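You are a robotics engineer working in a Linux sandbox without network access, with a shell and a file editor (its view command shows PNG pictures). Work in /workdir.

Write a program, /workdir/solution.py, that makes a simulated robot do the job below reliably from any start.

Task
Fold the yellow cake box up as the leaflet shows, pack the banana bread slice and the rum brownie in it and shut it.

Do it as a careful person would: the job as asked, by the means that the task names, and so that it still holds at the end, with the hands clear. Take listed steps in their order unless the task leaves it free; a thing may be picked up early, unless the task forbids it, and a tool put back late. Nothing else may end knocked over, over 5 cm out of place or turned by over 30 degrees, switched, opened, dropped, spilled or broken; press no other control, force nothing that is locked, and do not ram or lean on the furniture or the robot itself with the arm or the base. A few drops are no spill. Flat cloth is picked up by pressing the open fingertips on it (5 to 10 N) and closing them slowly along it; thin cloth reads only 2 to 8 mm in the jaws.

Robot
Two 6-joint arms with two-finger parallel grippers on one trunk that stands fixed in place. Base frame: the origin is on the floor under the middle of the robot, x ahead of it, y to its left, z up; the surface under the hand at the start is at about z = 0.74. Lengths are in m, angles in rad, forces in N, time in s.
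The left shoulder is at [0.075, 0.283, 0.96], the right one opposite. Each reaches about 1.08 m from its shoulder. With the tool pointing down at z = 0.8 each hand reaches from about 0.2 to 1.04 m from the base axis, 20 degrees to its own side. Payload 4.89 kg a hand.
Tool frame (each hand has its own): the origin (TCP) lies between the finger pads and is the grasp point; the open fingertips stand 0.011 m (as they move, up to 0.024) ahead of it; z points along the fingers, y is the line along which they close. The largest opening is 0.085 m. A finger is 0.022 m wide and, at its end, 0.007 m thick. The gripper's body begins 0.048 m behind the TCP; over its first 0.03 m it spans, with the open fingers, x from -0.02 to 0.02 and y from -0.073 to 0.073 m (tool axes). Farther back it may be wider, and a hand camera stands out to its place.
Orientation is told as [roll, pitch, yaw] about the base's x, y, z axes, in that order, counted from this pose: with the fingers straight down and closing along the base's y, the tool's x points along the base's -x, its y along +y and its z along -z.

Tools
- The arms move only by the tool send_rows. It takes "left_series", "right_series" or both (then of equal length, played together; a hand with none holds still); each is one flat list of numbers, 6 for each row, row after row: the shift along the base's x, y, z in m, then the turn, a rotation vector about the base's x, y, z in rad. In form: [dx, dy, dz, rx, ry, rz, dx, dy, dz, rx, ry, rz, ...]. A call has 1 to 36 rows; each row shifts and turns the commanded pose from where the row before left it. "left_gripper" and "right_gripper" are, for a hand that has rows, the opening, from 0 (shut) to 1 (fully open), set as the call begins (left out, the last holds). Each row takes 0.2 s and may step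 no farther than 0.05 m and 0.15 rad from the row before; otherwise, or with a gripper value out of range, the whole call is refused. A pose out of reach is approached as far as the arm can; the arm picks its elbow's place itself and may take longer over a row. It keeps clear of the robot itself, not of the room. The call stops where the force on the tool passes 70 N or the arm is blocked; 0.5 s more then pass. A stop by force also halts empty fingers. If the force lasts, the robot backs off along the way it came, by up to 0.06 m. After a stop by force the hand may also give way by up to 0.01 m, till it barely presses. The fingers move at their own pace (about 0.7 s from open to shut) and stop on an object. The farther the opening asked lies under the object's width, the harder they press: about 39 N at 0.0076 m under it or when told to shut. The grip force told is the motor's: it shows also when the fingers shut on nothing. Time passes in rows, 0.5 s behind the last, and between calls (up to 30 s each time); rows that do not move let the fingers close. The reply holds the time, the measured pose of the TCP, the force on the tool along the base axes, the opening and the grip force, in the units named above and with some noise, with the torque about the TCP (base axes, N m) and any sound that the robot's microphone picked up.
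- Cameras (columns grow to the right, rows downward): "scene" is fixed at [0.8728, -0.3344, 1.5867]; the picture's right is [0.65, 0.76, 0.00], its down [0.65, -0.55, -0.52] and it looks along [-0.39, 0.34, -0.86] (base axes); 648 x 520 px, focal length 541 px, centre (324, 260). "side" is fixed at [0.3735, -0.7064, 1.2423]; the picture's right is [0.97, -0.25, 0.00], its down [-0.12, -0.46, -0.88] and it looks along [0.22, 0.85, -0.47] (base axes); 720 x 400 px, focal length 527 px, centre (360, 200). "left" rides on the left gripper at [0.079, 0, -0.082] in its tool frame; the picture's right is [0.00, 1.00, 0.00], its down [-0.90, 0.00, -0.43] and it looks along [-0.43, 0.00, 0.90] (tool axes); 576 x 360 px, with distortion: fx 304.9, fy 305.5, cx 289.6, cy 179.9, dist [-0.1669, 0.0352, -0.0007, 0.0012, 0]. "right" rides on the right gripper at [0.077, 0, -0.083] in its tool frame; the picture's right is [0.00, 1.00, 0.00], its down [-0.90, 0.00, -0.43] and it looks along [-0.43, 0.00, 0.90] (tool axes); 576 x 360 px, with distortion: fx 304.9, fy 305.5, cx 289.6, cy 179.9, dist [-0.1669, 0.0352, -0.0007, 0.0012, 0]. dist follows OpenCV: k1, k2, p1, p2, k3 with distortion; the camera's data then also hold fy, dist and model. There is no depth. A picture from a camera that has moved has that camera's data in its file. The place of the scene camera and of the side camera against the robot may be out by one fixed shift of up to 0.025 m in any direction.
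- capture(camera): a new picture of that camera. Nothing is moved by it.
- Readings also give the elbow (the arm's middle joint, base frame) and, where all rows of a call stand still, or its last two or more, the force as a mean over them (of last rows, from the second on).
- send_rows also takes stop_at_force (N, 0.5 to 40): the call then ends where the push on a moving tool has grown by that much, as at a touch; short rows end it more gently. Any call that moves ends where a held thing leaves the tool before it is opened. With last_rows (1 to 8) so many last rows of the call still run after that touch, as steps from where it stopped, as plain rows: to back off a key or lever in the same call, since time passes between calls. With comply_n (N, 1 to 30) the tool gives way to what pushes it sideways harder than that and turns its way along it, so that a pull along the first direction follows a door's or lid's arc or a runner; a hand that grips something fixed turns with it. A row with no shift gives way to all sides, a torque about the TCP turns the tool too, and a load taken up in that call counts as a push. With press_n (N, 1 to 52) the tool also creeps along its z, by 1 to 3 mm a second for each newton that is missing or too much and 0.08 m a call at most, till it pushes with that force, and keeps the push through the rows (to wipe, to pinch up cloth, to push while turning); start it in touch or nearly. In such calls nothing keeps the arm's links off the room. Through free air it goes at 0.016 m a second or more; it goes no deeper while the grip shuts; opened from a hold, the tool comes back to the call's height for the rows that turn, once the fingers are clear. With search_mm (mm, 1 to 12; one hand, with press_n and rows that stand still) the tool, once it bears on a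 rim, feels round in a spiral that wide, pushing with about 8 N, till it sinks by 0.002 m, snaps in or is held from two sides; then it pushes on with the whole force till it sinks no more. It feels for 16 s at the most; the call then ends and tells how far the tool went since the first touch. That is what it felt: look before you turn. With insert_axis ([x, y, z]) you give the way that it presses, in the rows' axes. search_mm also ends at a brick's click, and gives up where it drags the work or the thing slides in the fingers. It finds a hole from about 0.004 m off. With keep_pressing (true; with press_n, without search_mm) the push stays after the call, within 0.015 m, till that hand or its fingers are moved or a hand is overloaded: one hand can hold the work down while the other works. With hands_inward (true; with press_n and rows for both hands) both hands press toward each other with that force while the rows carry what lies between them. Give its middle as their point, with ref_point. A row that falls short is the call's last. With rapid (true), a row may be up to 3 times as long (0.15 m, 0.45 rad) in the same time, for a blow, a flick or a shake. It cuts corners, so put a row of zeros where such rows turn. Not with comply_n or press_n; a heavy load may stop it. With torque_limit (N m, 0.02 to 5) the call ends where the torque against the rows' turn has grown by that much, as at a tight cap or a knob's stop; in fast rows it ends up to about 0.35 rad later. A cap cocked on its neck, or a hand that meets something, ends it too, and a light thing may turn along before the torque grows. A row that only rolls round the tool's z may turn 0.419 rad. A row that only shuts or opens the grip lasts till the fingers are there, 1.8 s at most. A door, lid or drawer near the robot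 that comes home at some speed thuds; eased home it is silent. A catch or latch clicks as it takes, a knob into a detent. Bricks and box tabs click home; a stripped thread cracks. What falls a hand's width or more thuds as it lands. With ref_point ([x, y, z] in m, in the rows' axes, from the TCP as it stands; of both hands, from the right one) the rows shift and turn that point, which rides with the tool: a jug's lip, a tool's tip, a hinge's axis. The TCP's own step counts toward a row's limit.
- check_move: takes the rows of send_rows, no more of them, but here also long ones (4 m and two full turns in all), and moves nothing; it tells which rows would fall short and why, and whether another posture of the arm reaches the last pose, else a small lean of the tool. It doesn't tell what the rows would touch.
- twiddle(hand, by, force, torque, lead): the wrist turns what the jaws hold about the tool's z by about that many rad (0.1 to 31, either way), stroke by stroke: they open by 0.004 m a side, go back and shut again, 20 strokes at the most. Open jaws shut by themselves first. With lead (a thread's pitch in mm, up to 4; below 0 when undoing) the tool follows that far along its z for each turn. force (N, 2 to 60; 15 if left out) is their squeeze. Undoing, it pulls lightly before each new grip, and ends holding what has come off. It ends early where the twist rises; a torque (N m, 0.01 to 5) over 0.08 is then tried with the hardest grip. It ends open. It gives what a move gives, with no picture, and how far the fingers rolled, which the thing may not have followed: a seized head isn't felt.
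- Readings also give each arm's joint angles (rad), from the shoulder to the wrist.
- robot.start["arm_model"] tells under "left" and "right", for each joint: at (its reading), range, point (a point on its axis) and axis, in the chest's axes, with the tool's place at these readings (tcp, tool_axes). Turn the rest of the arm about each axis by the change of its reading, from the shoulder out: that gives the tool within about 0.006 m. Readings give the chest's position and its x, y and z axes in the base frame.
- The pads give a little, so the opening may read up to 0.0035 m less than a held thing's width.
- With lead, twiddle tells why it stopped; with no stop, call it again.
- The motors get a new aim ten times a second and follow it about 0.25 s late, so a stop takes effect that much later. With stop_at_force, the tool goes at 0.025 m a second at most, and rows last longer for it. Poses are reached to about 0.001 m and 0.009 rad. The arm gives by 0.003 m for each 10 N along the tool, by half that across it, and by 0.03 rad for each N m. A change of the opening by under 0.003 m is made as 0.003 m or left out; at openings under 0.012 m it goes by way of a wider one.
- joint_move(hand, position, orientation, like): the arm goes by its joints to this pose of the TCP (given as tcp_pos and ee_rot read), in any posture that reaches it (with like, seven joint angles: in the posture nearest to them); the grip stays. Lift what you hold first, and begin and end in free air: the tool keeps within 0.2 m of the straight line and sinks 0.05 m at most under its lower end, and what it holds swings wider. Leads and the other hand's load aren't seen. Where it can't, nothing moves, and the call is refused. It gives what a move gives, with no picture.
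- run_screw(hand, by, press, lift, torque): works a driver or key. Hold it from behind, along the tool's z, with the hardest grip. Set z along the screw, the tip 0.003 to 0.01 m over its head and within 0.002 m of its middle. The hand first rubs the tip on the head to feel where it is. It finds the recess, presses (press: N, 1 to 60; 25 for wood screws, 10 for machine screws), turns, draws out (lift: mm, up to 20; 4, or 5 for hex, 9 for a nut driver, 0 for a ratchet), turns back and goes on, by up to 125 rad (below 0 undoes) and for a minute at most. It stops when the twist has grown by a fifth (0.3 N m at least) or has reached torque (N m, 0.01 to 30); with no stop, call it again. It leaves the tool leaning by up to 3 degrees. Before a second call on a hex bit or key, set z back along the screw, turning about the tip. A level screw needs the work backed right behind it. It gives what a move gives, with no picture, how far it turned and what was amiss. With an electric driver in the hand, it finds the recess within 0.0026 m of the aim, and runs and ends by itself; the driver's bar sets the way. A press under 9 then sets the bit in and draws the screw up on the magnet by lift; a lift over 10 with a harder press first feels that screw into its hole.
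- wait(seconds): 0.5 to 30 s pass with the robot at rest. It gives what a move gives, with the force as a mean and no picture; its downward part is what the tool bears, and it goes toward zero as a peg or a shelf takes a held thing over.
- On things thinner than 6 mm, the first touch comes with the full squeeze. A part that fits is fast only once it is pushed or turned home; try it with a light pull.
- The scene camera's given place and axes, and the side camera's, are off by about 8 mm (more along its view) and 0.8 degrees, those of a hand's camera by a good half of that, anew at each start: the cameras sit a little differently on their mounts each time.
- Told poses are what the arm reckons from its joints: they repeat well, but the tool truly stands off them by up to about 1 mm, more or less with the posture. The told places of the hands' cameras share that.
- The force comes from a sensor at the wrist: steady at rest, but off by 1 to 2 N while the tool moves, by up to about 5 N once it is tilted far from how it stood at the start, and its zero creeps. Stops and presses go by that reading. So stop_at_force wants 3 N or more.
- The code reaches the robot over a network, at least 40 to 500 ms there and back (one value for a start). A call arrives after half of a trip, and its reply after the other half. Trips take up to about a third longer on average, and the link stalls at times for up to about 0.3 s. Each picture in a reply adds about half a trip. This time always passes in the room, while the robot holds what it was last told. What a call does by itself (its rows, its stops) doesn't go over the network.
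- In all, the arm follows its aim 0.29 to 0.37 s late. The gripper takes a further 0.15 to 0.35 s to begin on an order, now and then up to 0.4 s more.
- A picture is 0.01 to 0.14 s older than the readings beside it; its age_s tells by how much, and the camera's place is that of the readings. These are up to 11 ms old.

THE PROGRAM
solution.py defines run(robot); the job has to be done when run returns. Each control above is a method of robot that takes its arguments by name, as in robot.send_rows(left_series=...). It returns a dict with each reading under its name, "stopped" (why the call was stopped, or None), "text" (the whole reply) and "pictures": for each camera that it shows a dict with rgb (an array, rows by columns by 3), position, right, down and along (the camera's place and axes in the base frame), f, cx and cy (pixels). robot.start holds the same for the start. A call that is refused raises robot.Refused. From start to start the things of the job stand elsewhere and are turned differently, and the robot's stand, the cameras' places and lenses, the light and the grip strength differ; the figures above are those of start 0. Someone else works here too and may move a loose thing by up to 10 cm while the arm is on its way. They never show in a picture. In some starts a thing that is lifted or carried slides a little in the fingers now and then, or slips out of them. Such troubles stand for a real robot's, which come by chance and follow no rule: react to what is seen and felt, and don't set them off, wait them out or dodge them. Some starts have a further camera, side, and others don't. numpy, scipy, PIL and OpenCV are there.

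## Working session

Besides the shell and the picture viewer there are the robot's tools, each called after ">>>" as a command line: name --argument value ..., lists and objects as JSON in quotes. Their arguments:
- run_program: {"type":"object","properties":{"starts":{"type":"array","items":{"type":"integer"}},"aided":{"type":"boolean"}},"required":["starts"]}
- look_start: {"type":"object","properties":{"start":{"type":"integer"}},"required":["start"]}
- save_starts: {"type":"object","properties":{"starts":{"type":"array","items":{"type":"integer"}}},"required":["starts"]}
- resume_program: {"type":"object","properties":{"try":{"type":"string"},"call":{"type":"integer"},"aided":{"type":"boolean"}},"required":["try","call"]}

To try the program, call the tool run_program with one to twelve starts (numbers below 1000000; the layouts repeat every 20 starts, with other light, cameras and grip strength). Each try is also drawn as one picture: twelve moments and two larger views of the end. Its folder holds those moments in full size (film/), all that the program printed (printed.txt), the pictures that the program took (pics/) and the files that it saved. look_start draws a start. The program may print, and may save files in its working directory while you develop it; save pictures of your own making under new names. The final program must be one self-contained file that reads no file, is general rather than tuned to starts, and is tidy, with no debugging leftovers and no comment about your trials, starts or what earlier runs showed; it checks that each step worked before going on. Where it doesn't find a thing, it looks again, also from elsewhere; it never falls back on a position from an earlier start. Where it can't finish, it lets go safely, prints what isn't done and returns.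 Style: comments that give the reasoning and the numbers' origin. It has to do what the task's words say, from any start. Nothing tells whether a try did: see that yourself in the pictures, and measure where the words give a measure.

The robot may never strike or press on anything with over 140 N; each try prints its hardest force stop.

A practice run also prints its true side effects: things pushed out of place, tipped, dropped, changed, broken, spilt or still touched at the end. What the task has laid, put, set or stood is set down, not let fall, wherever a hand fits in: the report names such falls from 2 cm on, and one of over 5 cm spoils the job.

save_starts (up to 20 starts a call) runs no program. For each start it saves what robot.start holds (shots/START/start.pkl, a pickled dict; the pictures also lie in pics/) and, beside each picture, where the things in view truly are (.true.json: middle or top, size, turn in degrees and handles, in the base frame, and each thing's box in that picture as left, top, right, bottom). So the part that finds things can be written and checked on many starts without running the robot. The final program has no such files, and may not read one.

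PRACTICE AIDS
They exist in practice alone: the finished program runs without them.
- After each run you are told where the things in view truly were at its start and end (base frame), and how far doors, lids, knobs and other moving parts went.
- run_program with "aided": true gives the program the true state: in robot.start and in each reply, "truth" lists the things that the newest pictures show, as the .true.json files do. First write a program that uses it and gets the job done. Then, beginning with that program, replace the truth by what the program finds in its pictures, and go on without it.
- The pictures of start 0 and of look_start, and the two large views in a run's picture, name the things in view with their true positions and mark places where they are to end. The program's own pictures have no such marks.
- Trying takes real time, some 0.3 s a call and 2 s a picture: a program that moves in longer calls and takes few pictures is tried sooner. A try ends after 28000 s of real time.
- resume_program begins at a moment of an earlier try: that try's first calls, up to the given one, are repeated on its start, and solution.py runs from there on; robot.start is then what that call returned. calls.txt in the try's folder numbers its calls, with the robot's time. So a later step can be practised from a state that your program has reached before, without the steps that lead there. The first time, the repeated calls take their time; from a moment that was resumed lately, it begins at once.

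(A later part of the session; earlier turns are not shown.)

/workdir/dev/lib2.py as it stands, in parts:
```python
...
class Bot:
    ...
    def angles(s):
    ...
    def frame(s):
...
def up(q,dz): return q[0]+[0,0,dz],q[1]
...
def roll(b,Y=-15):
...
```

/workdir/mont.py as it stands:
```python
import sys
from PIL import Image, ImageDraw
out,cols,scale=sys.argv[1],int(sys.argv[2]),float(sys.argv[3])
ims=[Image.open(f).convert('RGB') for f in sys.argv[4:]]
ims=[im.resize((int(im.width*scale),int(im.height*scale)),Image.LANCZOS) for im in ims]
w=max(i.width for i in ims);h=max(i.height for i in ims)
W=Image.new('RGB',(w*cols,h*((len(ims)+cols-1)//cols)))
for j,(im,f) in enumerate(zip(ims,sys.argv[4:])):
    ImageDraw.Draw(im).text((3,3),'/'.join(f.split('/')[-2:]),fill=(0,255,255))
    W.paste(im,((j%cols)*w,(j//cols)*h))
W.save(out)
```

>>> run_program --starts '[1,16,18,13]' --aided true

```text
start 1: the program ran to its end; ended at 52 s after 28 calls; force stops 0; side effects: none; picture: runs/046_start1/film.png
truly, at the start (base frame, m): yellow cake box middle [0.363, -0.058, 0.741], turned -79.0 degrees; banana bread slice middle [0.443, 0.198, 0.757], turned -133.0 degrees; yellow cake box inside top [0.364, -0.058, 0.743], turned -79.0 degrees; rum brownie middle [0.474, -0.294, 0.758], turned 84.0 degrees; yellow cake box left lid wing middle [0.528, 0.073, 0.741], turned to 0.0 degrees (shut 90.0, open 0.0); green cake board middle [0.443, 0.198, 0.744], turned -129.0 degrees; yellow cake box left back ear middle [0.435, 0.066, 0.741], turned to 0.0 degrees (shut 90.0, open 0.0); yellow cake box lid middle [0.543, -0.024, 0.741], turned to -0.0 degrees (shut 90.0, open 0.0); yellow cake box lid flap middle [0.626, -0.009, 0.741], turned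 to 0.0 degrees (shut 90.0, open 0.0); white cake board middle [0.474, -0.294, 0.744], turned 80.0 degrees; yellow cake box back wall middle [0.455, -0.041, 0.741], turned to -0.0 degrees (shut 90.0, open 0.0); bar towel middle [0.872, -0.448, 0.765], its own corners [[0.812, -0.456, 0.742], [0.845, -0.56, 0.749], [0.918, -0.466, 0.754], [0.798, -0.349, 0.741]], 18% lying open; yellow cake box right lid wing middle [0.564, -0.121, 0.741], turned to 0.0 degrees (shut 90.0, open 0.0); box leaflet middle [0.813, -0.05, 0.873], turned -89.0 degrees; yellow cake box left side middle [0.343, 0.049, 0.741], turned to 0.0 degrees (shut 90.0, open 0.0); yellow cake box right back ear middle [0.475, -0.148, 0.741], turned to 0.0 degrees (shut 90.0, open 0.0)
truly, at the end (base frame, m): yellow cake box middle [0.363, -0.058, 0.741], turned -79.0 degrees; banana bread slice middle [0.443, 0.198, 0.757], turned -133.0 degrees; yellow cake box inside top [0.364, -0.058, 0.743], turned -79.0 degrees; rum brownie middle [0.474, -0.294, 0.758], turned 84.0 degrees; white cake board middle [0.474, -0.294, 0.744], turned 80.0 degrees; green cake board middle [0.443, 0.198, 0.744], turned -129.0 degrees; yellow cake box right side middle [0.382, -0.165, 0.741], turned to 0.0 degrees (shut 90.0, open 0.0); yellow cake box right back ear middle [0.475, -0.148, 0.741], turned to 0.0 degrees (shut 90.0, open 0.0); yellow cake box right front ear middle [0.287, -0.183, 0.741], turned to -0.0 degrees (shut 90.0, open 0.0); yellow cake box right lid wing middle [0.564, -0.121, 0.741], turned to 0.0 degrees (shut 90.0, open 0.0); yellow cake box left back ear middle [0.435, 0.066, 0.741], turned to 0.0 degrees (shut 90.0, open 0.0); yellow cake box left lid wing middle [0.528, 0.073, 0.741],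 turned to 0.0 degrees (shut 90.0, open 0.0); yellow cake box back wall middle [0.455, -0.041, 0.741], turned to -0.0 degrees (shut 90.0, open 0.0)
truly, parts that move: yellow cake box left lid wing turns from 90 (shut) to 0 (open) degrees: 0 at the start, 0 to 0 on the way, 0 at the end; yellow cake box left back ear turns from 90 (shut) to 0 (open) degrees: 0 at the start, 0 to 0 on the way, 0 at the end; yellow cake box lid turns from 90 (shut) to 0 (open) degrees: -0 at the start, -0 to -0 on the way, -0 at the end; yellow cake box lid flap turns from 90 (shut) to 0 (open) degrees: 0 at the start, 0 to 0 on the way, 0 at the end; yellow cake box back wall turns from 90 (shut) to 0 (open) degrees: -0 at the start, -0 to -0 on the way, -0 at the end; yellow cake box right lid wing turns from 90 (shut) to 0 (open) degrees: 0 at the start, 0 to 0 on the way, 0 at the end; yellow cake box left side turns from 90 (shut) to 0 (open) degrees: 0 at the start, 0 to 0 on the way, 0 at the end; yellow cake box right back ear turns from 90 (shut) to 0 (open) degrees: 0 at the start, 0 to 0 on the way, 0 at the end
frame [362.9 -58.1 740. ] 10.58
400 0 right hand would fall short: row 11 (row 11: the arm would meet the robot's body; short by 0.01 m and 0.244 rad; another posture of the arm reaches the last pose)
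400 20 right hand would fall short: row 11 (row 11: the arm would meet the robot's body; short by 0.003 m and 0.07 rad; another posture of the arm reaches the last pose)
430 0 every row is in reach
430 20 every row is in reach
460 0 every row is in reach

start 16: the program ran to its end; ended at 41 s after 22 calls; force stops 0; side effects: none; picture: runs/046_start16/film.png
truly, at the start (base frame, m): yellow cake box middle [0.43, 0.012, 0.741], turned -85.0 degrees; banana bread slice middle [0.487, 0.24, 0.757], turned -15.0 degrees; yellow cake box inside top [0.432, 0.012, 0.743], turned -85.0 degrees; rum brownie middle [0.452, -0.209, 0.758], turned -7.0 degrees; white cake board middle [0.452, -0.209, 0.744], turned -11.0 degrees; yellow cake box right back ear middle [0.533, -0.088, 0.741], turned to 0.0 degrees (shut 90.0, open 0.0); yellow cake box right side middle [0.44, -0.097, 0.741], turned to 0.0 degrees (shut 90.0, open 0.0); yellow cake box right lid wing middle [0.624, -0.07, 0.741], turned to 0.0 degrees (shut 90.0, open 0.0); green cake board middle [0.487, 0.24, 0.744], turned -11.0 degrees; yellow cake box left lid wing middle [0.607, 0.127, 0.741], turned to 0.0 degrees (shut 90.0, open 0.0); yellow cake box right front ear middle [0.344, -0.105, 0.741], turned to -0.0 degrees (shut 90.0, open 0.0); box leaflet middle [0.815, 0.04, 0.873], turned -81.0 degrees; yellow cake box back wall middle [0.524, 0.02, 0.741], turned to -0.0 degrees (shut 90.0, open 0.0); yellow cake box lid middle [0.613, 0.028, 0.741], turned to 0.0 degrees (shut 90.0, open 0.0); yellow cake box left back ear middle [0.514, 0.129, 0.741], turned to 0.0 degrees (shut 90.0, open 0.0); yellow cake box front wall middle [0.336, 0.004, 0.741], turned to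 -0.0 degrees (shut 90.0, open 0.0)
truly, at the end (base frame, m): yellow cake box middle [0.43, 0.012, 0.741], turned -85.0 degrees; banana bread slice middle [0.487, 0.24, 0.757], turned -15.0 degrees; yellow cake box inside top [0.432, 0.012, 0.743], turned -85.0 degrees; rum brownie middle [0.452, -0.209, 0.758], turned -7.0 degrees; green cake board middle [0.487, 0.24, 0.744], turned -11.0 degrees; yellow cake box left side middle [0.421, 0.121, 0.741], turned to 0.0 degrees (shut 90.0, open 0.0); yellow cake box left back ear middle [0.514, 0.129, 0.741], turned to 0.0 degrees (shut 90.0, open 0.0); white cake board middle [0.452, -0.209, 0.744], turned -11.0 degrees; yellow cake box left front ear middle [0.324, 0.112, 0.741], turned to -0.0 degrees (shut 90.0, open 0.0); yellow cake box left lid wing middle [0.607, 0.127, 0.741], turned to 0.0 degrees (shut 90.0, open 0.0); yellow cake box back wall middle [0.524, 0.02, 0.741], turned to -0.0 degrees (shut 90.0, open 0.0); yellow cake box front wall middle [0.336, 0.004, 0.741], turned to -0.0 degrees (shut 90.0, open 0.0); yellow cake box lid middle [0.613, 0.028, 0.741], turned to 0.0 degrees (shut 90.0, open 0.0); yellow cake box wall top middle [0.311, 0.001, 0.741], turned to -0.0 degrees (shut 90.0, open 0.0); yellow cake box inner wall middle [0.285, -0.001, 0.741], turned to 0.0 degrees (shut 90.0, open 0.0); yellow cake box right side middle [0.44, -0.097, 0.741], turned to 0.0 degrees (shut 90.0, open 0.0)
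truly, parts that move: yellow cake box right back ear turns from 90 (shut) to 0 (open) degrees: 0 at the start, 0 to 0 on the way, 0 at the end; yellow cake box right side turns from 90 (shut) to 0 (open) degrees: 0 at the start, 0 to 0 on the way, 0 at the end; yellow cake box right lid wing turns from 90 (shut) to 0 (open) degrees: 0 at the start, 0 to 0 on the way, 0 at the end; yellow cake box left lid wing turns from 90 (shut) to 0 (open) degrees: 0 at the start, 0 to 0 on the way, 0 at the end; yellow cake box right front ear turns from 90 (shut) to 0 (open) degrees: -0 at the start, -0 to -0 on the way, -0 at the end; yellow cake box back wall turns from 90 (shut) to 0 (open) degrees: -0 at the start, -0 to -0 on the way, -0 at the end; yellow cake box lid turns from 90 (shut) to 0 (open) degrees: 0 at the start, 0 to 0 on the way, 0 at the end; yellow cake box left back ear turns from 90 (shut) to 0 (open) degrees: 0 at the start, 0 to 0 on the way, 0 at the end
frame [430.3  12.1 740. ] 5.03

start 18: the program ran to its end; ended at 41 s after 22 calls; force stops 0; side effects: none; picture: runs/046_start18/film.png
truly, at the start (base frame, m): yellow cake box middle [0.624, -0.026, 0.741], turned -58.0 degrees; banana bread slice middle [0.702, 0.317, 0.757], turned 66.0 degrees; yellow cake box inside top [0.626, -0.025, 0.743], turned -58.0 degrees; rum brownie middle [0.579, -0.311, 0.758], turned -58.0 degrees; white cake board middle [0.579, -0.311, 0.744], turned -62.0 degrees; yellow cake box right front ear middle [0.6, -0.17, 0.741], turned to -0.0 degrees (shut 90.0, open 0.0); yellow cake box right side middle [0.682, -0.118, 0.741], turned to 0.0 degrees (shut 90.0, open 0.0); green cake board middle [0.702, 0.317, 0.744], turned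 70.0 degrees; yellow cake box right back ear middle [0.761, -0.068, 0.741], turned to 0.0 degrees (shut 90.0, open 0.0); yellow cake box left back ear middle [0.645, 0.116, 0.741], turned to 0.0 degrees (shut 90.0, open 0.0); yellow cake box left lid wing middle [0.729, 0.157, 0.741], turned to 0.0 degrees (shut 90.0, open 0.0); yellow cake box front wall middle [0.544, -0.076, 0.741], turned to -0.0 degrees (shut 90.0, open 0.0); yellow cake box wall top middle [0.522, -0.09, 0.741], turned to -0.0 degrees (shut 90.0, open 0.0); yellow cake box inner wall middle [0.501, -0.103, 0.741], turned to 0.0 degrees (shut 90.0, open 0.0); yellow cake box left side middle [0.566, 0.066, 0.741], turned to 0.0 degrees (shut 90.0, open 0.0); yellow cake box right lid wing middle [0.834, -0.011, 0.741], turned to 0.0 degrees (shut 90.0, open 0.0)
truly, at the end (base frame, m): yellow cake box middle [0.624, -0.026, 0.741], turned -58.0 degrees; banana bread slice middle [0.702, 0.317, 0.757], turned 66.0 degrees; yellow cake box inside top [0.626, -0.025, 0.743], turned -58.0 degrees; rum brownie middle [0.579, -0.311, 0.758], turned -58.0 degrees; white cake board middle [0.579, -0.311, 0.744], turned -62.0 degrees; yellow cake box left side middle [0.566, 0.066, 0.741], turned to 0.0 degrees (shut 90.0, open 0.0); yellow cake box left front ear middle [0.484, 0.015, 0.741], turned to -0.0 degrees (shut 90.0, open 0.0); yellow cake box left back ear middle [0.645, 0.116, 0.741], turned to 0.0 degrees (shut 90.0, open 0.0); yellow cake box right front ear middle [0.6, -0.17, 0.741], turned to -0.0 degrees (shut 90.0, open 0.0); yellow cake box inner wall middle [0.501, -0.103, 0.741], turned to 0.0 degrees (shut 90.0, open 0.0); yellow cake box wall top middle [0.522, -0.09, 0.741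], turned to -0.0 degrees (shut 90.0, open 0.0); yellow cake box front wall middle [0.544, -0.076, 0.741], turned to -0.0 degrees (shut 90.0, open 0.0); yellow cake box left lid wing middle [0.729, 0.157, 0.741], turned to 0.0 degrees (shut 90.0, open 0.0); green cake board middle [0.702, 0.317, 0.744], turned 70.0 degrees; yellow cake box back wall middle [0.704, 0.024, 0.741], turned to -0.0 degrees (shut 90.0, open 0.0)
truly, parts that move: yellow cake box right front ear turns from 90 (shut) to 0 (open) degrees: -0 at the start, -0 to -0 on the way, -0 at the end; yellow cake box right side turns from 90 (shut) to 0 (open) degrees: 0 at the start, 0 to 0 on the way, 0 at the end; yellow cake box right back ear turns from 90 (shut) to 0 (open) degrees: 0 at the start, 0 to 0 on the way, 0 at the end; yellow cake box left back ear turns from 90 (shut) to 0 (open) degrees: 0 at the start, 0 to 0 on the way, 0 at the end; yellow cake box left lid wing turns from 90 (shut) to 0 (open) degrees: 0 at the start, 0 to 0 on the way, 0 at the end; yellow cake box front wall turns from 90 (shut) to 0 (open) degrees: -0 at the start, -0 to -0 on the way, -0 at the end; yellow cake box wall top turns from 90 (shut) to 0 (open) degrees: -0 at the start, -0 to -0 on the way, -0 at the end; yellow cake box inner wall turns from 90 (shut) to 0 (open) degrees: 0 at the start, 0 to 0 on the way, 0 at the end
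frame [624. -26. 740.] 32.18

start 13: the program ran to its end; ended at 40 s after 22 calls; force stops 0; side effects: none; picture: runs/046_start13/film.png
truly, at the start (base frame, m): yellow cake box middle [0.496, -0.035, 0.741], turned -58.0 degrees; banana bread slice middle [0.504, 0.252, 0.757], turned 34.0 degrees; yellow cake box inside top [0.497, -0.034, 0.743], turned -58.0 degrees; rum brownie middle [0.509, -0.275, 0.758], turned -83.0 degrees; green cake board middle [0.504, 0.252, 0.744], turned 38.0 degrees; yellow cake box left lid wing middle [0.603, 0.147, 0.741], turned to 0.0 degrees (shut 90.0, open 0.0); yellow cake box left back ear middle [0.519, 0.107, 0.741], turned to 0.0 degrees (shut 90.0, open 0.0); yellow cake box lid middle [0.652, 0.061, 0.741], turned to 0.0 degrees (shut 90.0, open 0.0); white cake board middle [0.509, -0.275, 0.744], turned -87.0 degrees; yellow cake box lid flap middle [0.724, 0.105, 0.741], turned to 0.0 degrees (shut 90.0, open 0.0); yellow cake box left side middle [0.439, 0.058, 0.741], turned to 0.0 degrees (shut 90.0, open 0.0); yellow cake box back wall middle [0.576, 0.014, 0.741], turned to -0.0 degrees (shut 90.0, open 0.0); bar towel middle [0.922, -0.398, 0.766], its own corners [[0.862, -0.406, 0.742], [0.894, -0.509, 0.749], [0.967, -0.414, 0.757], [0.847, -0.293, 0.744]], 19% lying open; box leaflet middle [0.857, -0.088, 0.873], turned -102.0 degrees; yellow cake box right side middle [0.553, -0.128, 0.741], turned to 0.0 degrees (shut 90.0, open 0.0); yellow cake box right front ear middle [0.47, -0.179, 0.741], turned to -0.0 degrees (shut 90.0, open 0.0)
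truly, at the end (base frame, m): yellow cake box middle [0.496, -0.035, 0.741], turned -58.0 degrees; banana bread slice middle [0.504, 0.252, 0.757], turned 34.0 degrees; yellow cake box inside top [0.497, -0.034, 0.743], turned -58.0 degrees; rum brownie middle [0.509, -0.275, 0.758], turned -83.0 degrees; green cake board middle [0.504, 0.252, 0.744], turned 38.0 degrees; white cake board middle [0.509, -0.275, 0.744], turned -87.0 degrees; yellow cake box left back ear middle [0.519, 0.107, 0.741], turned to 0.0 degrees (shut 90.0, open 0.0); yellow cake box left side middle [0.439, 0.058, 0.741], turned to 0.0 degrees (shut 90.0, open 0.0); yellow cake box left lid wing middle [0.603, 0.147, 0.741], turned to 0.0 degrees (shut 90.0, open 0.0); yellow cake box right front ear middle [0.47, -0.179, 0.741], turned to -0.0 degrees (shut 90.0, open 0.0); yellow cake box left front ear middle [0.356, 0.007, 0.741], turned to -0.0 degrees (shut 90.0, open 0.0); yellow cake box back wall middle [0.576, 0.014, 0.741], turned to -0.0 degrees (shut 90.0, open 0.0); yellow cake box lid middle [0.652, 0.061, 0.741], turned to 0.0 degrees (shut 90.0, open 0.0); yellow cake box right side middle [0.553, -0.128, 0.741], turned to 0.0 degrees (shut 90.0, open 0.0); yellow cake box inner wall middle [0.372, -0.111, 0.741], turned to 0.0 degrees (shut 90.0, open 0.0); yellow cake box wall top middle [0.393, -0.098, 0.741], turned to -0.0 degrees (shut 90.0, open 0.0)
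truly, parts that move: yellow cake box left lid wing turns from 90 (shut) to 0 (open) degrees: 0 at the start, 0 to 0 on the way, 0 at the end; yellow cake box left back ear turns from 90 (shut) to 0 (open) degrees: 0 at the start, 0 to 0 on the way, 0 at the end; yellow cake box lid turns from 90 (shut) to 0 (open) degrees: 0 at the start, 0 to 0 on the way, 0 at the end; yellow cake box lid flap turns from 90 (shut) to 0 (open) degrees: 0 at the start, 0 to 0 on the way, 0 at the end; yellow cake box left side turns from 90 (shut) to 0 (open) degrees: 0 at the start, 0 to 0 on the way, 0 at the end; yellow cake box back wall turns from 90 (shut) to 0 (open) degrees: -0 at the start, -0 to -0 on the way, -0 at the end; yellow cake box right side turns from 90 (shut) to 0 (open) degrees: 0 at the start, 0 to 0 on the way, 0 at the end; yellow cake box right front ear turns from 90 (shut) to 0 (open) degrees: -0 at the start, -0 to -0 on the way, -0 at the end
frame [495.9 -35.  740. ] 31.51
```

```bash
cd /workdir; python3 mont.py v/a.png 4 0.8 $(for k in 16 18; do for n in sv_left sv_right cal_right0 cal_right1 cal_right2 cal_left0 cal_left1 cal_left2; do echo runs/046_start$k/$n.png; done; done); ls runs/046_start16/pics | head; cat runs/046_start16/pics/*right.json | head -c 900; python3 -c "
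import pickle;p=pickle.load(open('runs/046_start16/sv_left.pkl','rb'));print({k:v for k,v in p.items() if k!='rgb'})"
```

```text
000_left.json
000_left.png
000_right.json
000_right.png
000_scene.json
000_scene.png
000_side.json
000_side.png
001_scene.json
001_scene.png
{"position": [0.4479, -0.1944, 1.1651], "right": [0.0006, 1.0, -0.001], "down": [0.9022, -0.0002, 0.4314], "along": [0.4314, -0.0012, -0.9022], "f": 304.9, "cx": 289.6, "cy": 179.9, "fy": 305.5, "dist": [-0.1669, 0.0352, -0.0007, 0.0012, 0], "model": "radial", "age_s": 0.051}{"position": [0.4492, -0.2589, 1.1428], "right": [-1.0, 0.0009, -0.0024], "down": [-0.0002, 0.9032, 0.4292], "along": [0.0025, 0.4292, -0.9032], "f": 304.9, "cx": 289.6, "cy": 179.9, "fy": 305.5, "dist": [-0.1669, 0.0352, -0.0007, 0.0012, 0], "model": "radial", "age_s": 0.043}{"position": [0.4852, -0.1733, 1.0417], "right": [-0.9961, -0.0882, -0.0006], "down": [-0.0706, 0.7932, 0.6048], "along": [-0.0528, 0.6025, -0.7964], "f": 304.9, "cx": 289.6, "cy": 179.9, "fy": 305.5, "dist": [-0.1669, 0.0352, -0.0007, 0.0012, 0], "model": "radial", "age_s": 0.049}{"position": [0.3627, -0.024, 1.0722], "right": [-0.0857, 0.9963,{'position': array([0.4478, 0.2587, 1.1404]), 'right': array([ 1.0e+00, -6.0e-04,  2.8e-03]), 'down': array([-0.0018, -0.9014,  0.433 ]), 'along': array([ 0.0022, -0.433 , -0.9014]), 'f': 304.9, 'cx': 289.6, 'cy': 179.9, 'fy': 305.5, 'dist': array([-0.1669,  0.0352, -0.0007,  0.0012,  0.    ]), 'model': 'radial', 'age_s': 0.047}
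```

View /workdir/v/a.png

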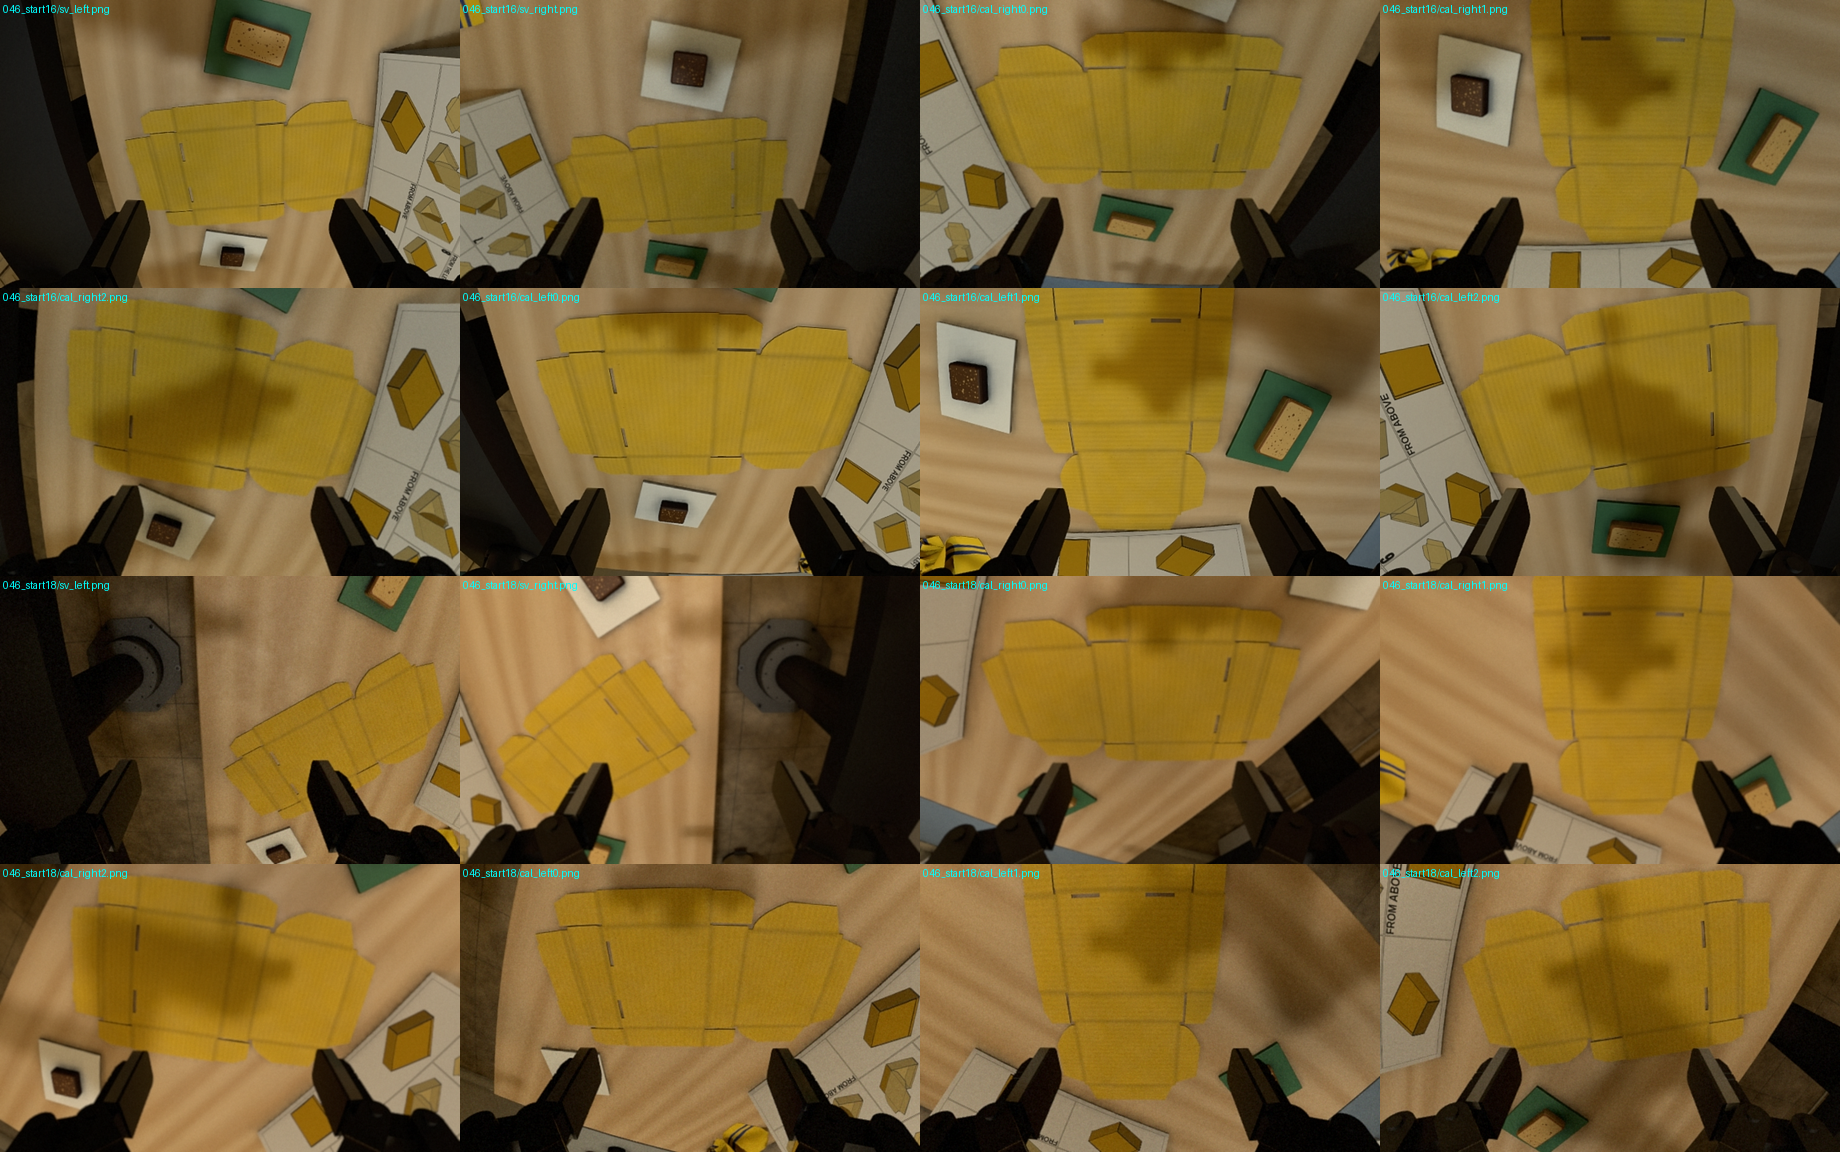

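```bash
cd /workdir; python3 - <<'E'
import cv2,numpy as np,pickle
rows=[]
for f in ('046_start16/cal_right0','046_start18/cal_left2','046_start1/sv_left'):
    a=pickle.load(open(f'runs/{f}.pkl','rb'))['rgb'].astype('f4')
    R,G,B=[a[...,i] for i in range(3)]
    y=(G-B)/(R+G+B+20)*3
    g=(R-G)/(R+G+B+20)*3
    cm=lambda x,lo,hi:cv2.applyColorMap(np.clip((x-lo)/(hi-lo)*255,0,255).astype('u1'),cv2.COLORMAP_TURBO)
    rows.append(np.hstack([a[...,::-1].astype('u1'),cm(y,0,1.2),cm(g,-0.3,0.9)]))
    print(f,np.percentile(y,[5,25,50,75,90]).round(2))
cv2.imwrite('v/a.png',np.vstack(rows))
E
```

```text
046_start16/cal_right0 [0.12 0.27 0.34 0.81 0.86]
046_start18/cal_left2 [0.18 0.35 0.48 0.85 0.94]
046_start1/sv_left [0.18 0.28 0.33 0.44 0.79]
```

View /workdir/v/a.png

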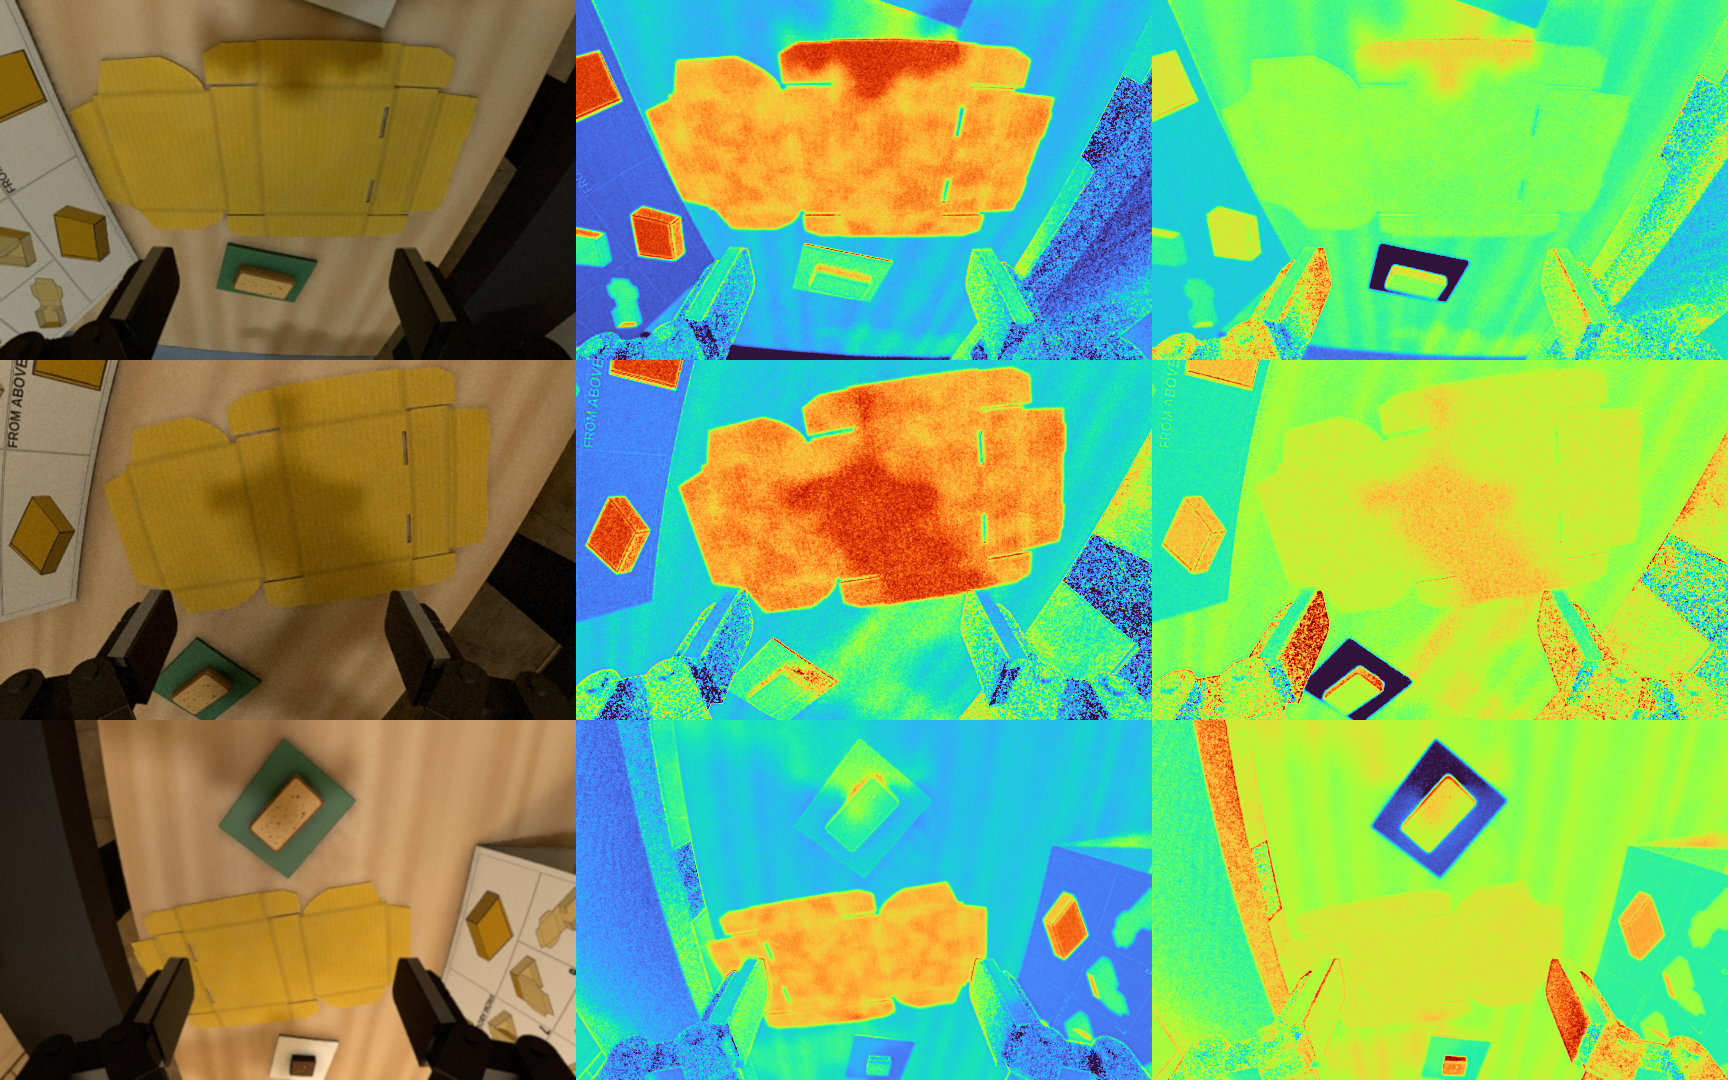

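```bash
cd /workdir; mkdir -p src; cat > src/a_base.py <<'E'
"""Fold the yellow cake box, pack the two cakes and shut it.

Lengths are in mm and angles in degrees; they become m and rad only at the robot's interface.
The box frame has its origin on the table under the middle of the box's floor, x toward the
lid, y to the left and z up.
"""
import cv2
import numpy as np
from scipy.optimize import least_squares
from scipy.spatial.transform import Rotation

HANDS = ('left', 'right')
SIGN = {'left': 1, 'right': -1}
OTHER = {'left': 'right', 'right': 'left'}
TABLE = 740.0


class Failed(Exception):
    """A step that could not be done."""


# ---------------------------------------------------------------- geometry

def vec(*values):
    return np.array(values, float)


def cos_sin(angle):
    return np.cos(np.radians(angle)), np.sin(np.radians(angle))


def turn(axis, angle):
    return Rotation.from_rotvec(np.radians(angle) * np.asarray(axis, float)).as_matrix()


def rx(angle):
    return turn((1, 0, 0), angle)


def ry(angle):
    return turn((0, 1, 0), angle)


def rz(angle):
    return turn((0, 0, 1), angle)


def on_table(place, points):
    """Points of a frame that lies on the table at place = (x, y, yaw), in the base frame."""
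    return np.asarray(points, float) @ rz(place[2]).T + (place[0], place[1], TABLE)

E
cat > src/b_model.py <<'E'

# ---------------------------------------------------------------- the blank

CARD = 3.0


def both_halves(left_half):
    return left_half + [(x, -y) for x, y in left_half[::-1]]


# Each panel of the flat blank: the panel it hangs on, a point of its crease, the direction
# (degrees) in which it leads away from the crease, and its outline. Measured on the blank.
PANELS = {
    'floor': (None, (0, 0), 0, both_halves([(-71.5, 86.5), (71.7, 86.5)])),
    'front': ('floor', (-71.5, 0), 180, both_halves([(-116.7, 88), (-71.5, 88)])),
    'rim': ('front', (-116.7, 0), 180, both_halves([(-123.3, 84), (-116.7, 84)])),
    'inner': ('rim', (-123.3, 0), 180, both_halves(
        [(-165, 30), (-168, 32), (-168, 65), (-165, 67), (-165, 82), (-123.3, 84)])),
    'back': ('floor', (71.7, 0), 0, both_halves([(71.7, 88), (116.6, 88)])),
    'lid': ('back', (116.6, 0), 0, both_halves([(116.6, 82), (249.6, 82)])),
    'flap': ('lid', (249.6, 0), 0, both_halves([(249.6, 77), (286, 66)])),
}
for _side, _s in SIGN.items():
    for _name, _parent, (_x, _y), _heading, _outline in (
            ('side', 'floor', (0, 86.5), 90, [(-68.2, 86.5), (-68.2, 132), (68.2, 132), (68.2, 86.5)]),
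            ('front ear', _side + ' side', (-68.2, 110), 180,
             [(-68.2, 89), (-126, 89), (-126, 120), (-104, 130.5), (-68.2, 130.5)]),
            ('back ear', _side + ' side', (68.2, 110), 0,
             [(68.2, 130.5), (97, 130.5), (119, 120), (119, 89), (68.2, 89)]),
            ('wing', 'lid', (186, 82), 90,
             [(122, 82), (130, 99), (143, 111), (160, 120), (230, 120), (243, 82)])):
        PANELS[f'{_side} {_name}'] = (_parent, (_x, _s * _y), _s * _heading,
                                      [(x, _s * y) for x, y in _outline][::_s])


def folded(name, points, angles):
    """Where points of a panel (x, y on the flat blank, z from its underside) are in the box frame."""
    points = np.asarray(points, float)
    while name != 'floor':
        parent, (x, y), heading, _ = PANELS[name]
        if angles.get(name):
            c, s = cos_sin(heading)
            crease = vec(x, y, CARD / 2)
            points = (points - crease) @ turn((s, -c, 0), angles[name]).T + crease
        name = parent
    return points


def outline(name, z=CARD):
    return np.array([(x, y, z) for x, y in PANELS[name][3]])


def rim_samples(name, spacing=5.0):
    """Points along a panel's outline, clear of its corners, and the outward normals there."""
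    corners = outline(name)
    points, normals = [], []
    for a, b in zip(corners, np.roll(corners, -1, 0)):
        length = np.linalg.norm(b - a)
        along = (b - a) / length
        for s in np.arange(3.0, length - 2.9, spacing):
            points.append(a + s * along)
            normals.append((-along[1], along[0], 0))
    return np.array(points), np.array(normals)

E
cat > src/c_view.py <<'E'

# ---------------------------------------------------------------- pictures

class View:
    """A picture with its camera. mount = the camera's true shift (mm) and turn (degrees) from
    its told place, in its own axes."""

    def __init__(self, picture, mount):
        self.picture = picture
        self.mount = mount
        self.rgb = picture['rgb'].astype(np.float32)
        self.axes = np.array([picture[k] for k in ('right', 'down', 'along')], float)
        self.told = np.asarray(picture['position'], float) * 1000
        r, g, b = cv2.split(cv2.GaussianBlur(self.rgb, (0, 0), 0.7))
        # Shading cancels in this ratio: the card reads 0.75 to 1.1, the wood 0.25 to 0.55.
        self.yellow = 3 * (g - b) / (r + g + b + 20)

    def eye(self):
        return self.told + self.mount[:3] @ self.axes

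    def project(self, points, mount=None):
        mount = self.mount if mount is None else mount
        p = self.picture
        d = ((points - self.told) @ self.axes.T - mount[:3]) @ turn(mount[3:], 1)
        depth = np.maximum(d[..., 2], 1.0)
        x, y = d[..., 0] / depth, d[..., 1] / depth
        k1, k2, p1, p2, k3 = p.get('dist', (0, 0, 0, 0, 0))
        r2 = x * x + y * y
        k = 1 + r2 * (k1 + r2 * (k2 + r2 * k3))
        x, y = x * k + 2 * p1 * x * y + p2 * (r2 + 2 * x * x), y * k + p1 * (r2 + 2 * y * y) + 2 * p2 * x * y
        return np.clip(np.stack([p['f'] * x + p['cx'], p.get('fy', p['f']) * y + p['cy']], -1) - 0.5, -3000, 3000)

    def inside(self, pixels, margin=2):
        size = vec(*self.rgb.shape[1::-1])
        return np.all((pixels >= margin) & (pixels <= size - 1 - margin), -1)

    def cover(self, place, angles):
        """The mask of the pixels that the box covers."""
        mask = np.zeros(self.rgb.shape[:2], np.uint8)
        for name in PANELS:
            for z in (0, CARD):
                corners = outline(name, z)
                ring = np.linspace(corners, np.roll(corners, -1, 0), 5, axis=1).reshape(-1, 3)
                pixels = self.project(on_table(place, folded(name, ring, angles)))
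                cv2.fillPoly(mask, [np.round(pixels * 16).astype(np.int32)], 1, shift=4)
        return mask


def sample(image, pixels):
    pixels = pixels.astype(np.float32)
    return cv2.remap(image, pixels[..., 0], pixels[..., 1], cv2.INTER_LINEAR)


def card_edges(view, place, angles, names, reach):
    """Find the named panels' edges where they stand against something that isn't card.

    Returns, for each point that was found within reach pixels: the point in the box frame, the
    pixel of the edge and the edge's normal in the picture; and how many were looked for.
    """
    points, beside, along = [], [], []
    for name in names:
        p, n = rim_samples(name)
        lower, upper = folded(name, p - (0, 0, CARD), angles), folded(name, p, angles)
        facing = np.sum((view.eye() - on_table(place, upper)) * ((upper - lower) @ rz(place[2]).T), 1) > 0
        p[~facing, 2] = 0
        points.append(folded(name, p, angles))
        beside.append(folded(name, p + n, angles))
        along.append(folded(name, p + np.cross(n, (0, 0, 1)), angles))
    points = np.concatenate(points)
    pixels, beside, along = (view.project(on_table(place, q))
                             for q in (points, np.concatenate(beside), np.concatenate(along)))
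    normals = (along - pixels)[:, ::-1] * (1, -1)
    normals *= np.sign(np.sum(normals * (beside - pixels), 1))[:, None]
    normals /= np.maximum(np.linalg.norm(normals, axis=1), 1e-9)[:, None]
    outward = pixels[:, None] + vec(3.5, 6, 8)[:, None] * normals[:, None]
    clear = view.inside(outward).all(1) & view.inside(pixels - 6 * normals)
    clear &= sample(view.cover(place, angles), outward).max(1) == 0
    points, pixels, normals = points[clear], pixels[clear], normals[clear]
    if not len(points):
        return points, pixels, normals, 0
    steps = np.arange(-reach - 5, reach + 5.01, 0.5)
    sideways = vec(-1.5, 0, 1.5)[:, None, None, None] * (normals[:, ::-1] * (1, -1))[:, None]
    lines = pixels[:, None] + steps[:, None] * normals[:, None] + sideways
    yellow = np.mean([sample(view.yellow, line) for line in lines], 0)
    colour = np.mean([sample(view.rgb, line) for line in lines], 0)
    drop = yellow[:, 6:-14] - yellow[:, 14:-6]
    found, edges = [], []
    for i, k in enumerate(drop.argmax(1) + 10):
        if drop[i, k - 10] < 0.18 or yellow[i, k - 9:k - 4].mean() < 0.65:
            continue
        # Unlike the ratio, this difference is linear across a blurred edge: its half height is the edge.
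        card, ground = colour[i, k - 9:k - 5].mean(0), colour[i, k + 6:k + 10].mean(0)
        ratio = min((ground[1] + 6) / (ground[2] + 4), 2.2)
        level = (colour[i, k - 6:k + 7] - ground) @ (0, 1, -ratio)
        full = (card - ground) @ (0, 1, -ratio)
        if full > 15 and view.inside(lines[1, i, k + 10]):
            found.append(i)
            edges.append(steps[k - 6] - 0.25 + 0.5 * np.clip(level / full, 0, 1).sum())
    return points[found], pixels[found] + normals[found] * vec(*edges)[:, None], normals[found], len(points)


def fit_box(views, place, angles, names, reaches=(12, 6, 3), mounts=()):
    """Refine the box's place by its edges, and with it the given camera mounts (in place).

    Returns the place and the share of the edge points that agree with it within a pixel.
    """
    spread = np.tile((5, 5, 5, 0.6, 0.6, 0.6), len(mounts))  # the told accuracy of a mount
    share = 0.0
    for reach in reaches:
        edges = [card_edges(view, place, angles, names, reach) for view in views]
        if sum(len(e[0]) for e in edges) < 12:
            return place, 0.0

        def misfit(x):
            trial = {id(m): x[3 + 6 * i:9 + 6 * i] for i, m in enumerate(mounts)}
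            errors = [np.sum((view.project(on_table(x, points), trial.get(id(view.mount))) - pixels) * normals, 1)
                      for view, (points, pixels, normals, _) in zip(views, edges)]
            return np.concatenate(errors + [0.5 * x[3:] / spread])

        result = least_squares(misfit, np.concatenate([place, *mounts]), loss='cauchy',
                               f_scale=reach / 6, x_scale='jac', max_nfev=15)
        place = result.x[:3]
        for i, mount in enumerate(mounts):
            mount[:] = result.x[3 + 6 * i:9 + 6 * i]
        share = (np.sum(np.abs(result.fun) < 1.0) - len(spread)) / sum(e[3] for e in edges)
    return place, share

E
cat > dev/t_cal.py <<'E'
import sys,pickle,time
exec(''.join(open(f'/workdir/src/{n}.py').read() for n in ('a_base','b_model','c_view')))
np.set_printoptions(precision=2,suppress=True,linewidth=170)
res={}
for k in (1,13,16,18):
    d=f'runs/046_start{k}/'; c,B=pickle.load(open(d+'true.pkl','rb')); tp=vec(c[0],c[1],np.degrees(np.arctan2(B[1,0],B[0,0])))
    M={h:np.zeros(6) for h in HANDS}
    V=[View(pickle.load(open(d+n+'.pkl','rb')),M[h]) for h in HANDS for n in (f'sv_{h}',f'cal_{h}0',f'cal_{h}1',f'cal_{h}2')]
    t=time.time(); p,sh=fit_box(V,tp+(4,-4,1),{},list(PANELS),(14,8,4,3),list(M.values()))
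    print(k,p-tp,round(sh,2),M['left'],M['right'],round(time.time()-t,1))
    print('   ',*[(fit_box([v],p,{},list(PANELS),(3,))[0]-p).round(1) for v in V])
    for v in V:
        P,px,n,_=card_edges(v,p,{},list(PANELS),4)
        e=np.sum((px-v.project(on_table(p,P)))*n,1)
        J=np.stack([np.sum((v.project(on_table(p,P+dd))-v.project(on_table(p,P)))*n,1) for dd in ((1,0,0),(0,1,0))],1)
        for q,ee,j in zip(P,e,J): res.setdefault((round(q[0]),round(abs(q[1]))),[]).append(ee/np.linalg.norm(j))
o=sorted((k,np.median(v)) for k,v in res.items() if len(v)>8)
print(' '.join(f'{k[0]},{k[1]}:{m:.1f}' for k,m in o[::2]))
E
python3 dev/t_cal.py
```

```text
1 [ 0.52  1.85 -0.12] 0.78 [-2.41 -1.66 -8.95  0.13  0.05 -0.07] [-7.2   1.9   2.19 -0.04  0.11  0.05] 1.0
    [-0.2 -0.2  0. ] [-0.1  0.5 -0. ] [0.4 0.1 0. ] [-0.   0.3  0.1] [-0.4 -0.1  0. ] [-0.1 -0.4  0. ] [ 0.7  0.  -0. ] [ 0.2 -0.4 -0.1]
13 [-1.35 -0.47  0.02] 0.79 [-3.17 -3.42  6.64  0.03  0.28 -0.34] [-3.33 -6.1  -5.02 -0.62  0.27 -0.19] 1.1
    [-0.2 -0.   0.1] [ 0.1  0.3 -0. ] [ 0.9  0.4 -0.1] [-0.3  0.4  0. ] [-0.7 -0.4  0. ] [ 0.1 -0.2 -0.1] [0.9 0.4 0. ] [-0.7 -0.7 -0.1]
16 [-0.06 -0.86  0.  ] 0.74 [-5.09 -3.37  9.35 -0.24  0.58  0.14] [ 0.8  -7.32  1.52 -0.07  0.25 -0.2 ] 1.2
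    [-0.1 -0.1  0. ] [-0.1  0.2 -0. ] [1.5 0.  0. ] [-0.5  0.2  0.2] [ 0.   0.1 -0. ] [-0.3 -0.5  0. ] [ 1.6  0.2 -0.1] [-1.2 -0.3 -0.1]
18 [-0.45 -1.37  0.01] 0.79 [ 3.39  1.1  -2.04 -0.34  0.36 -0.2 ] [-3.36 -2.15 -6.37 -0.07  0.32  0.78] 1.2
    [-0.2 -0.6  0.1] [0.  0.1 0. ] [ 0.3  0.1 -0. ] [-0.2 -0.3  0. ] [-0.5  0.3  0.1] [ 0.2  0.1 -0.1] [ 1.4  0.7 -0.1] [-0.3  0.2 -0. ]
-168,35:1.6 -168,40:2.1 -168,45:2.1 -168,50:1.9 -168,55:1.8 -168,60:1.8 -165,2:1.9 -165,7:1.9 -165,12:2.0 -165,17:2.0 -165,22:2.1 -165,27:2.4 -165,74:2.5 -165,79:1.9 -161,82:-0.7 -156,82:-0.6 -151,83:-0.6 -146,83:-0.5 -141,83:-0.4 -136,83:-0.3 -131,84:-0.3 -126,84:-1.7 -126,97:1.8 -126,107:1.7 -126,117:1.4 -120,123:1.4 -117,85:1.7 -114,126:0.9 -110,128:0.8 -101,130:-0.5 -91,130:-0.5 -81,130:-0.5 -71,130:-0.0 -60,132:-0.2 -50,132:-0.3 -40,132:-0.2 -30,132:-0.1 -20,132:-0.2 -10,132:-0.1 0,132:-0.2 10,132:-0.2 20,132:-0.3 30,132:-0.3 40,132:-0.3 50,132:-0.3 60,132:-0.1 71,130:-0.2 76,130:-0.6 81,130:-0.6 86,130:-0.4 91,130:-0.5 100,129:0.3 104,127:0.7 109,125:0.6 113,123:0.5 119,97:0.6 119,107:0.6 119,117:0.6 122,82:1.2 132,101:-0.5 136,104:-0.6 140,108:-1.3 146,112:-1.9 150,115:-1.7 154,117:-1.9 163,120:-1.3 168,120:-0.7 173,120:-0.7 178,120:-0.6 183,120:-0.7 188,120:-0.7 193,120:-0.8 198,120:-0.7 203,120:-0.6 208,120:-0.6 213,120:-0.7 218,120:-0.7 223,120:-0.6 231,117:-1.8 233,112:-1.3 236,103:-0.8 237,98:-0.7 239,94:-0.5 241,89:-0.3 242,85:0.5 247,82:0.8 250,79:0.2 254,76:0.4 259,74:0.2 264,73:0.1 269,71:0.0 274,70:-0.1 278,68:-0.1 283,67:-0.4 286,3:0.4 286,8:0.4 286,13:0.4 286,18:0.5 286,23:0.5 286,28:0.5 286,33:0.3 286,38:0.3 286,43:0.4 286,48:0.3 286,53:0.3 286,58:0.3 286,63:0.2
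```

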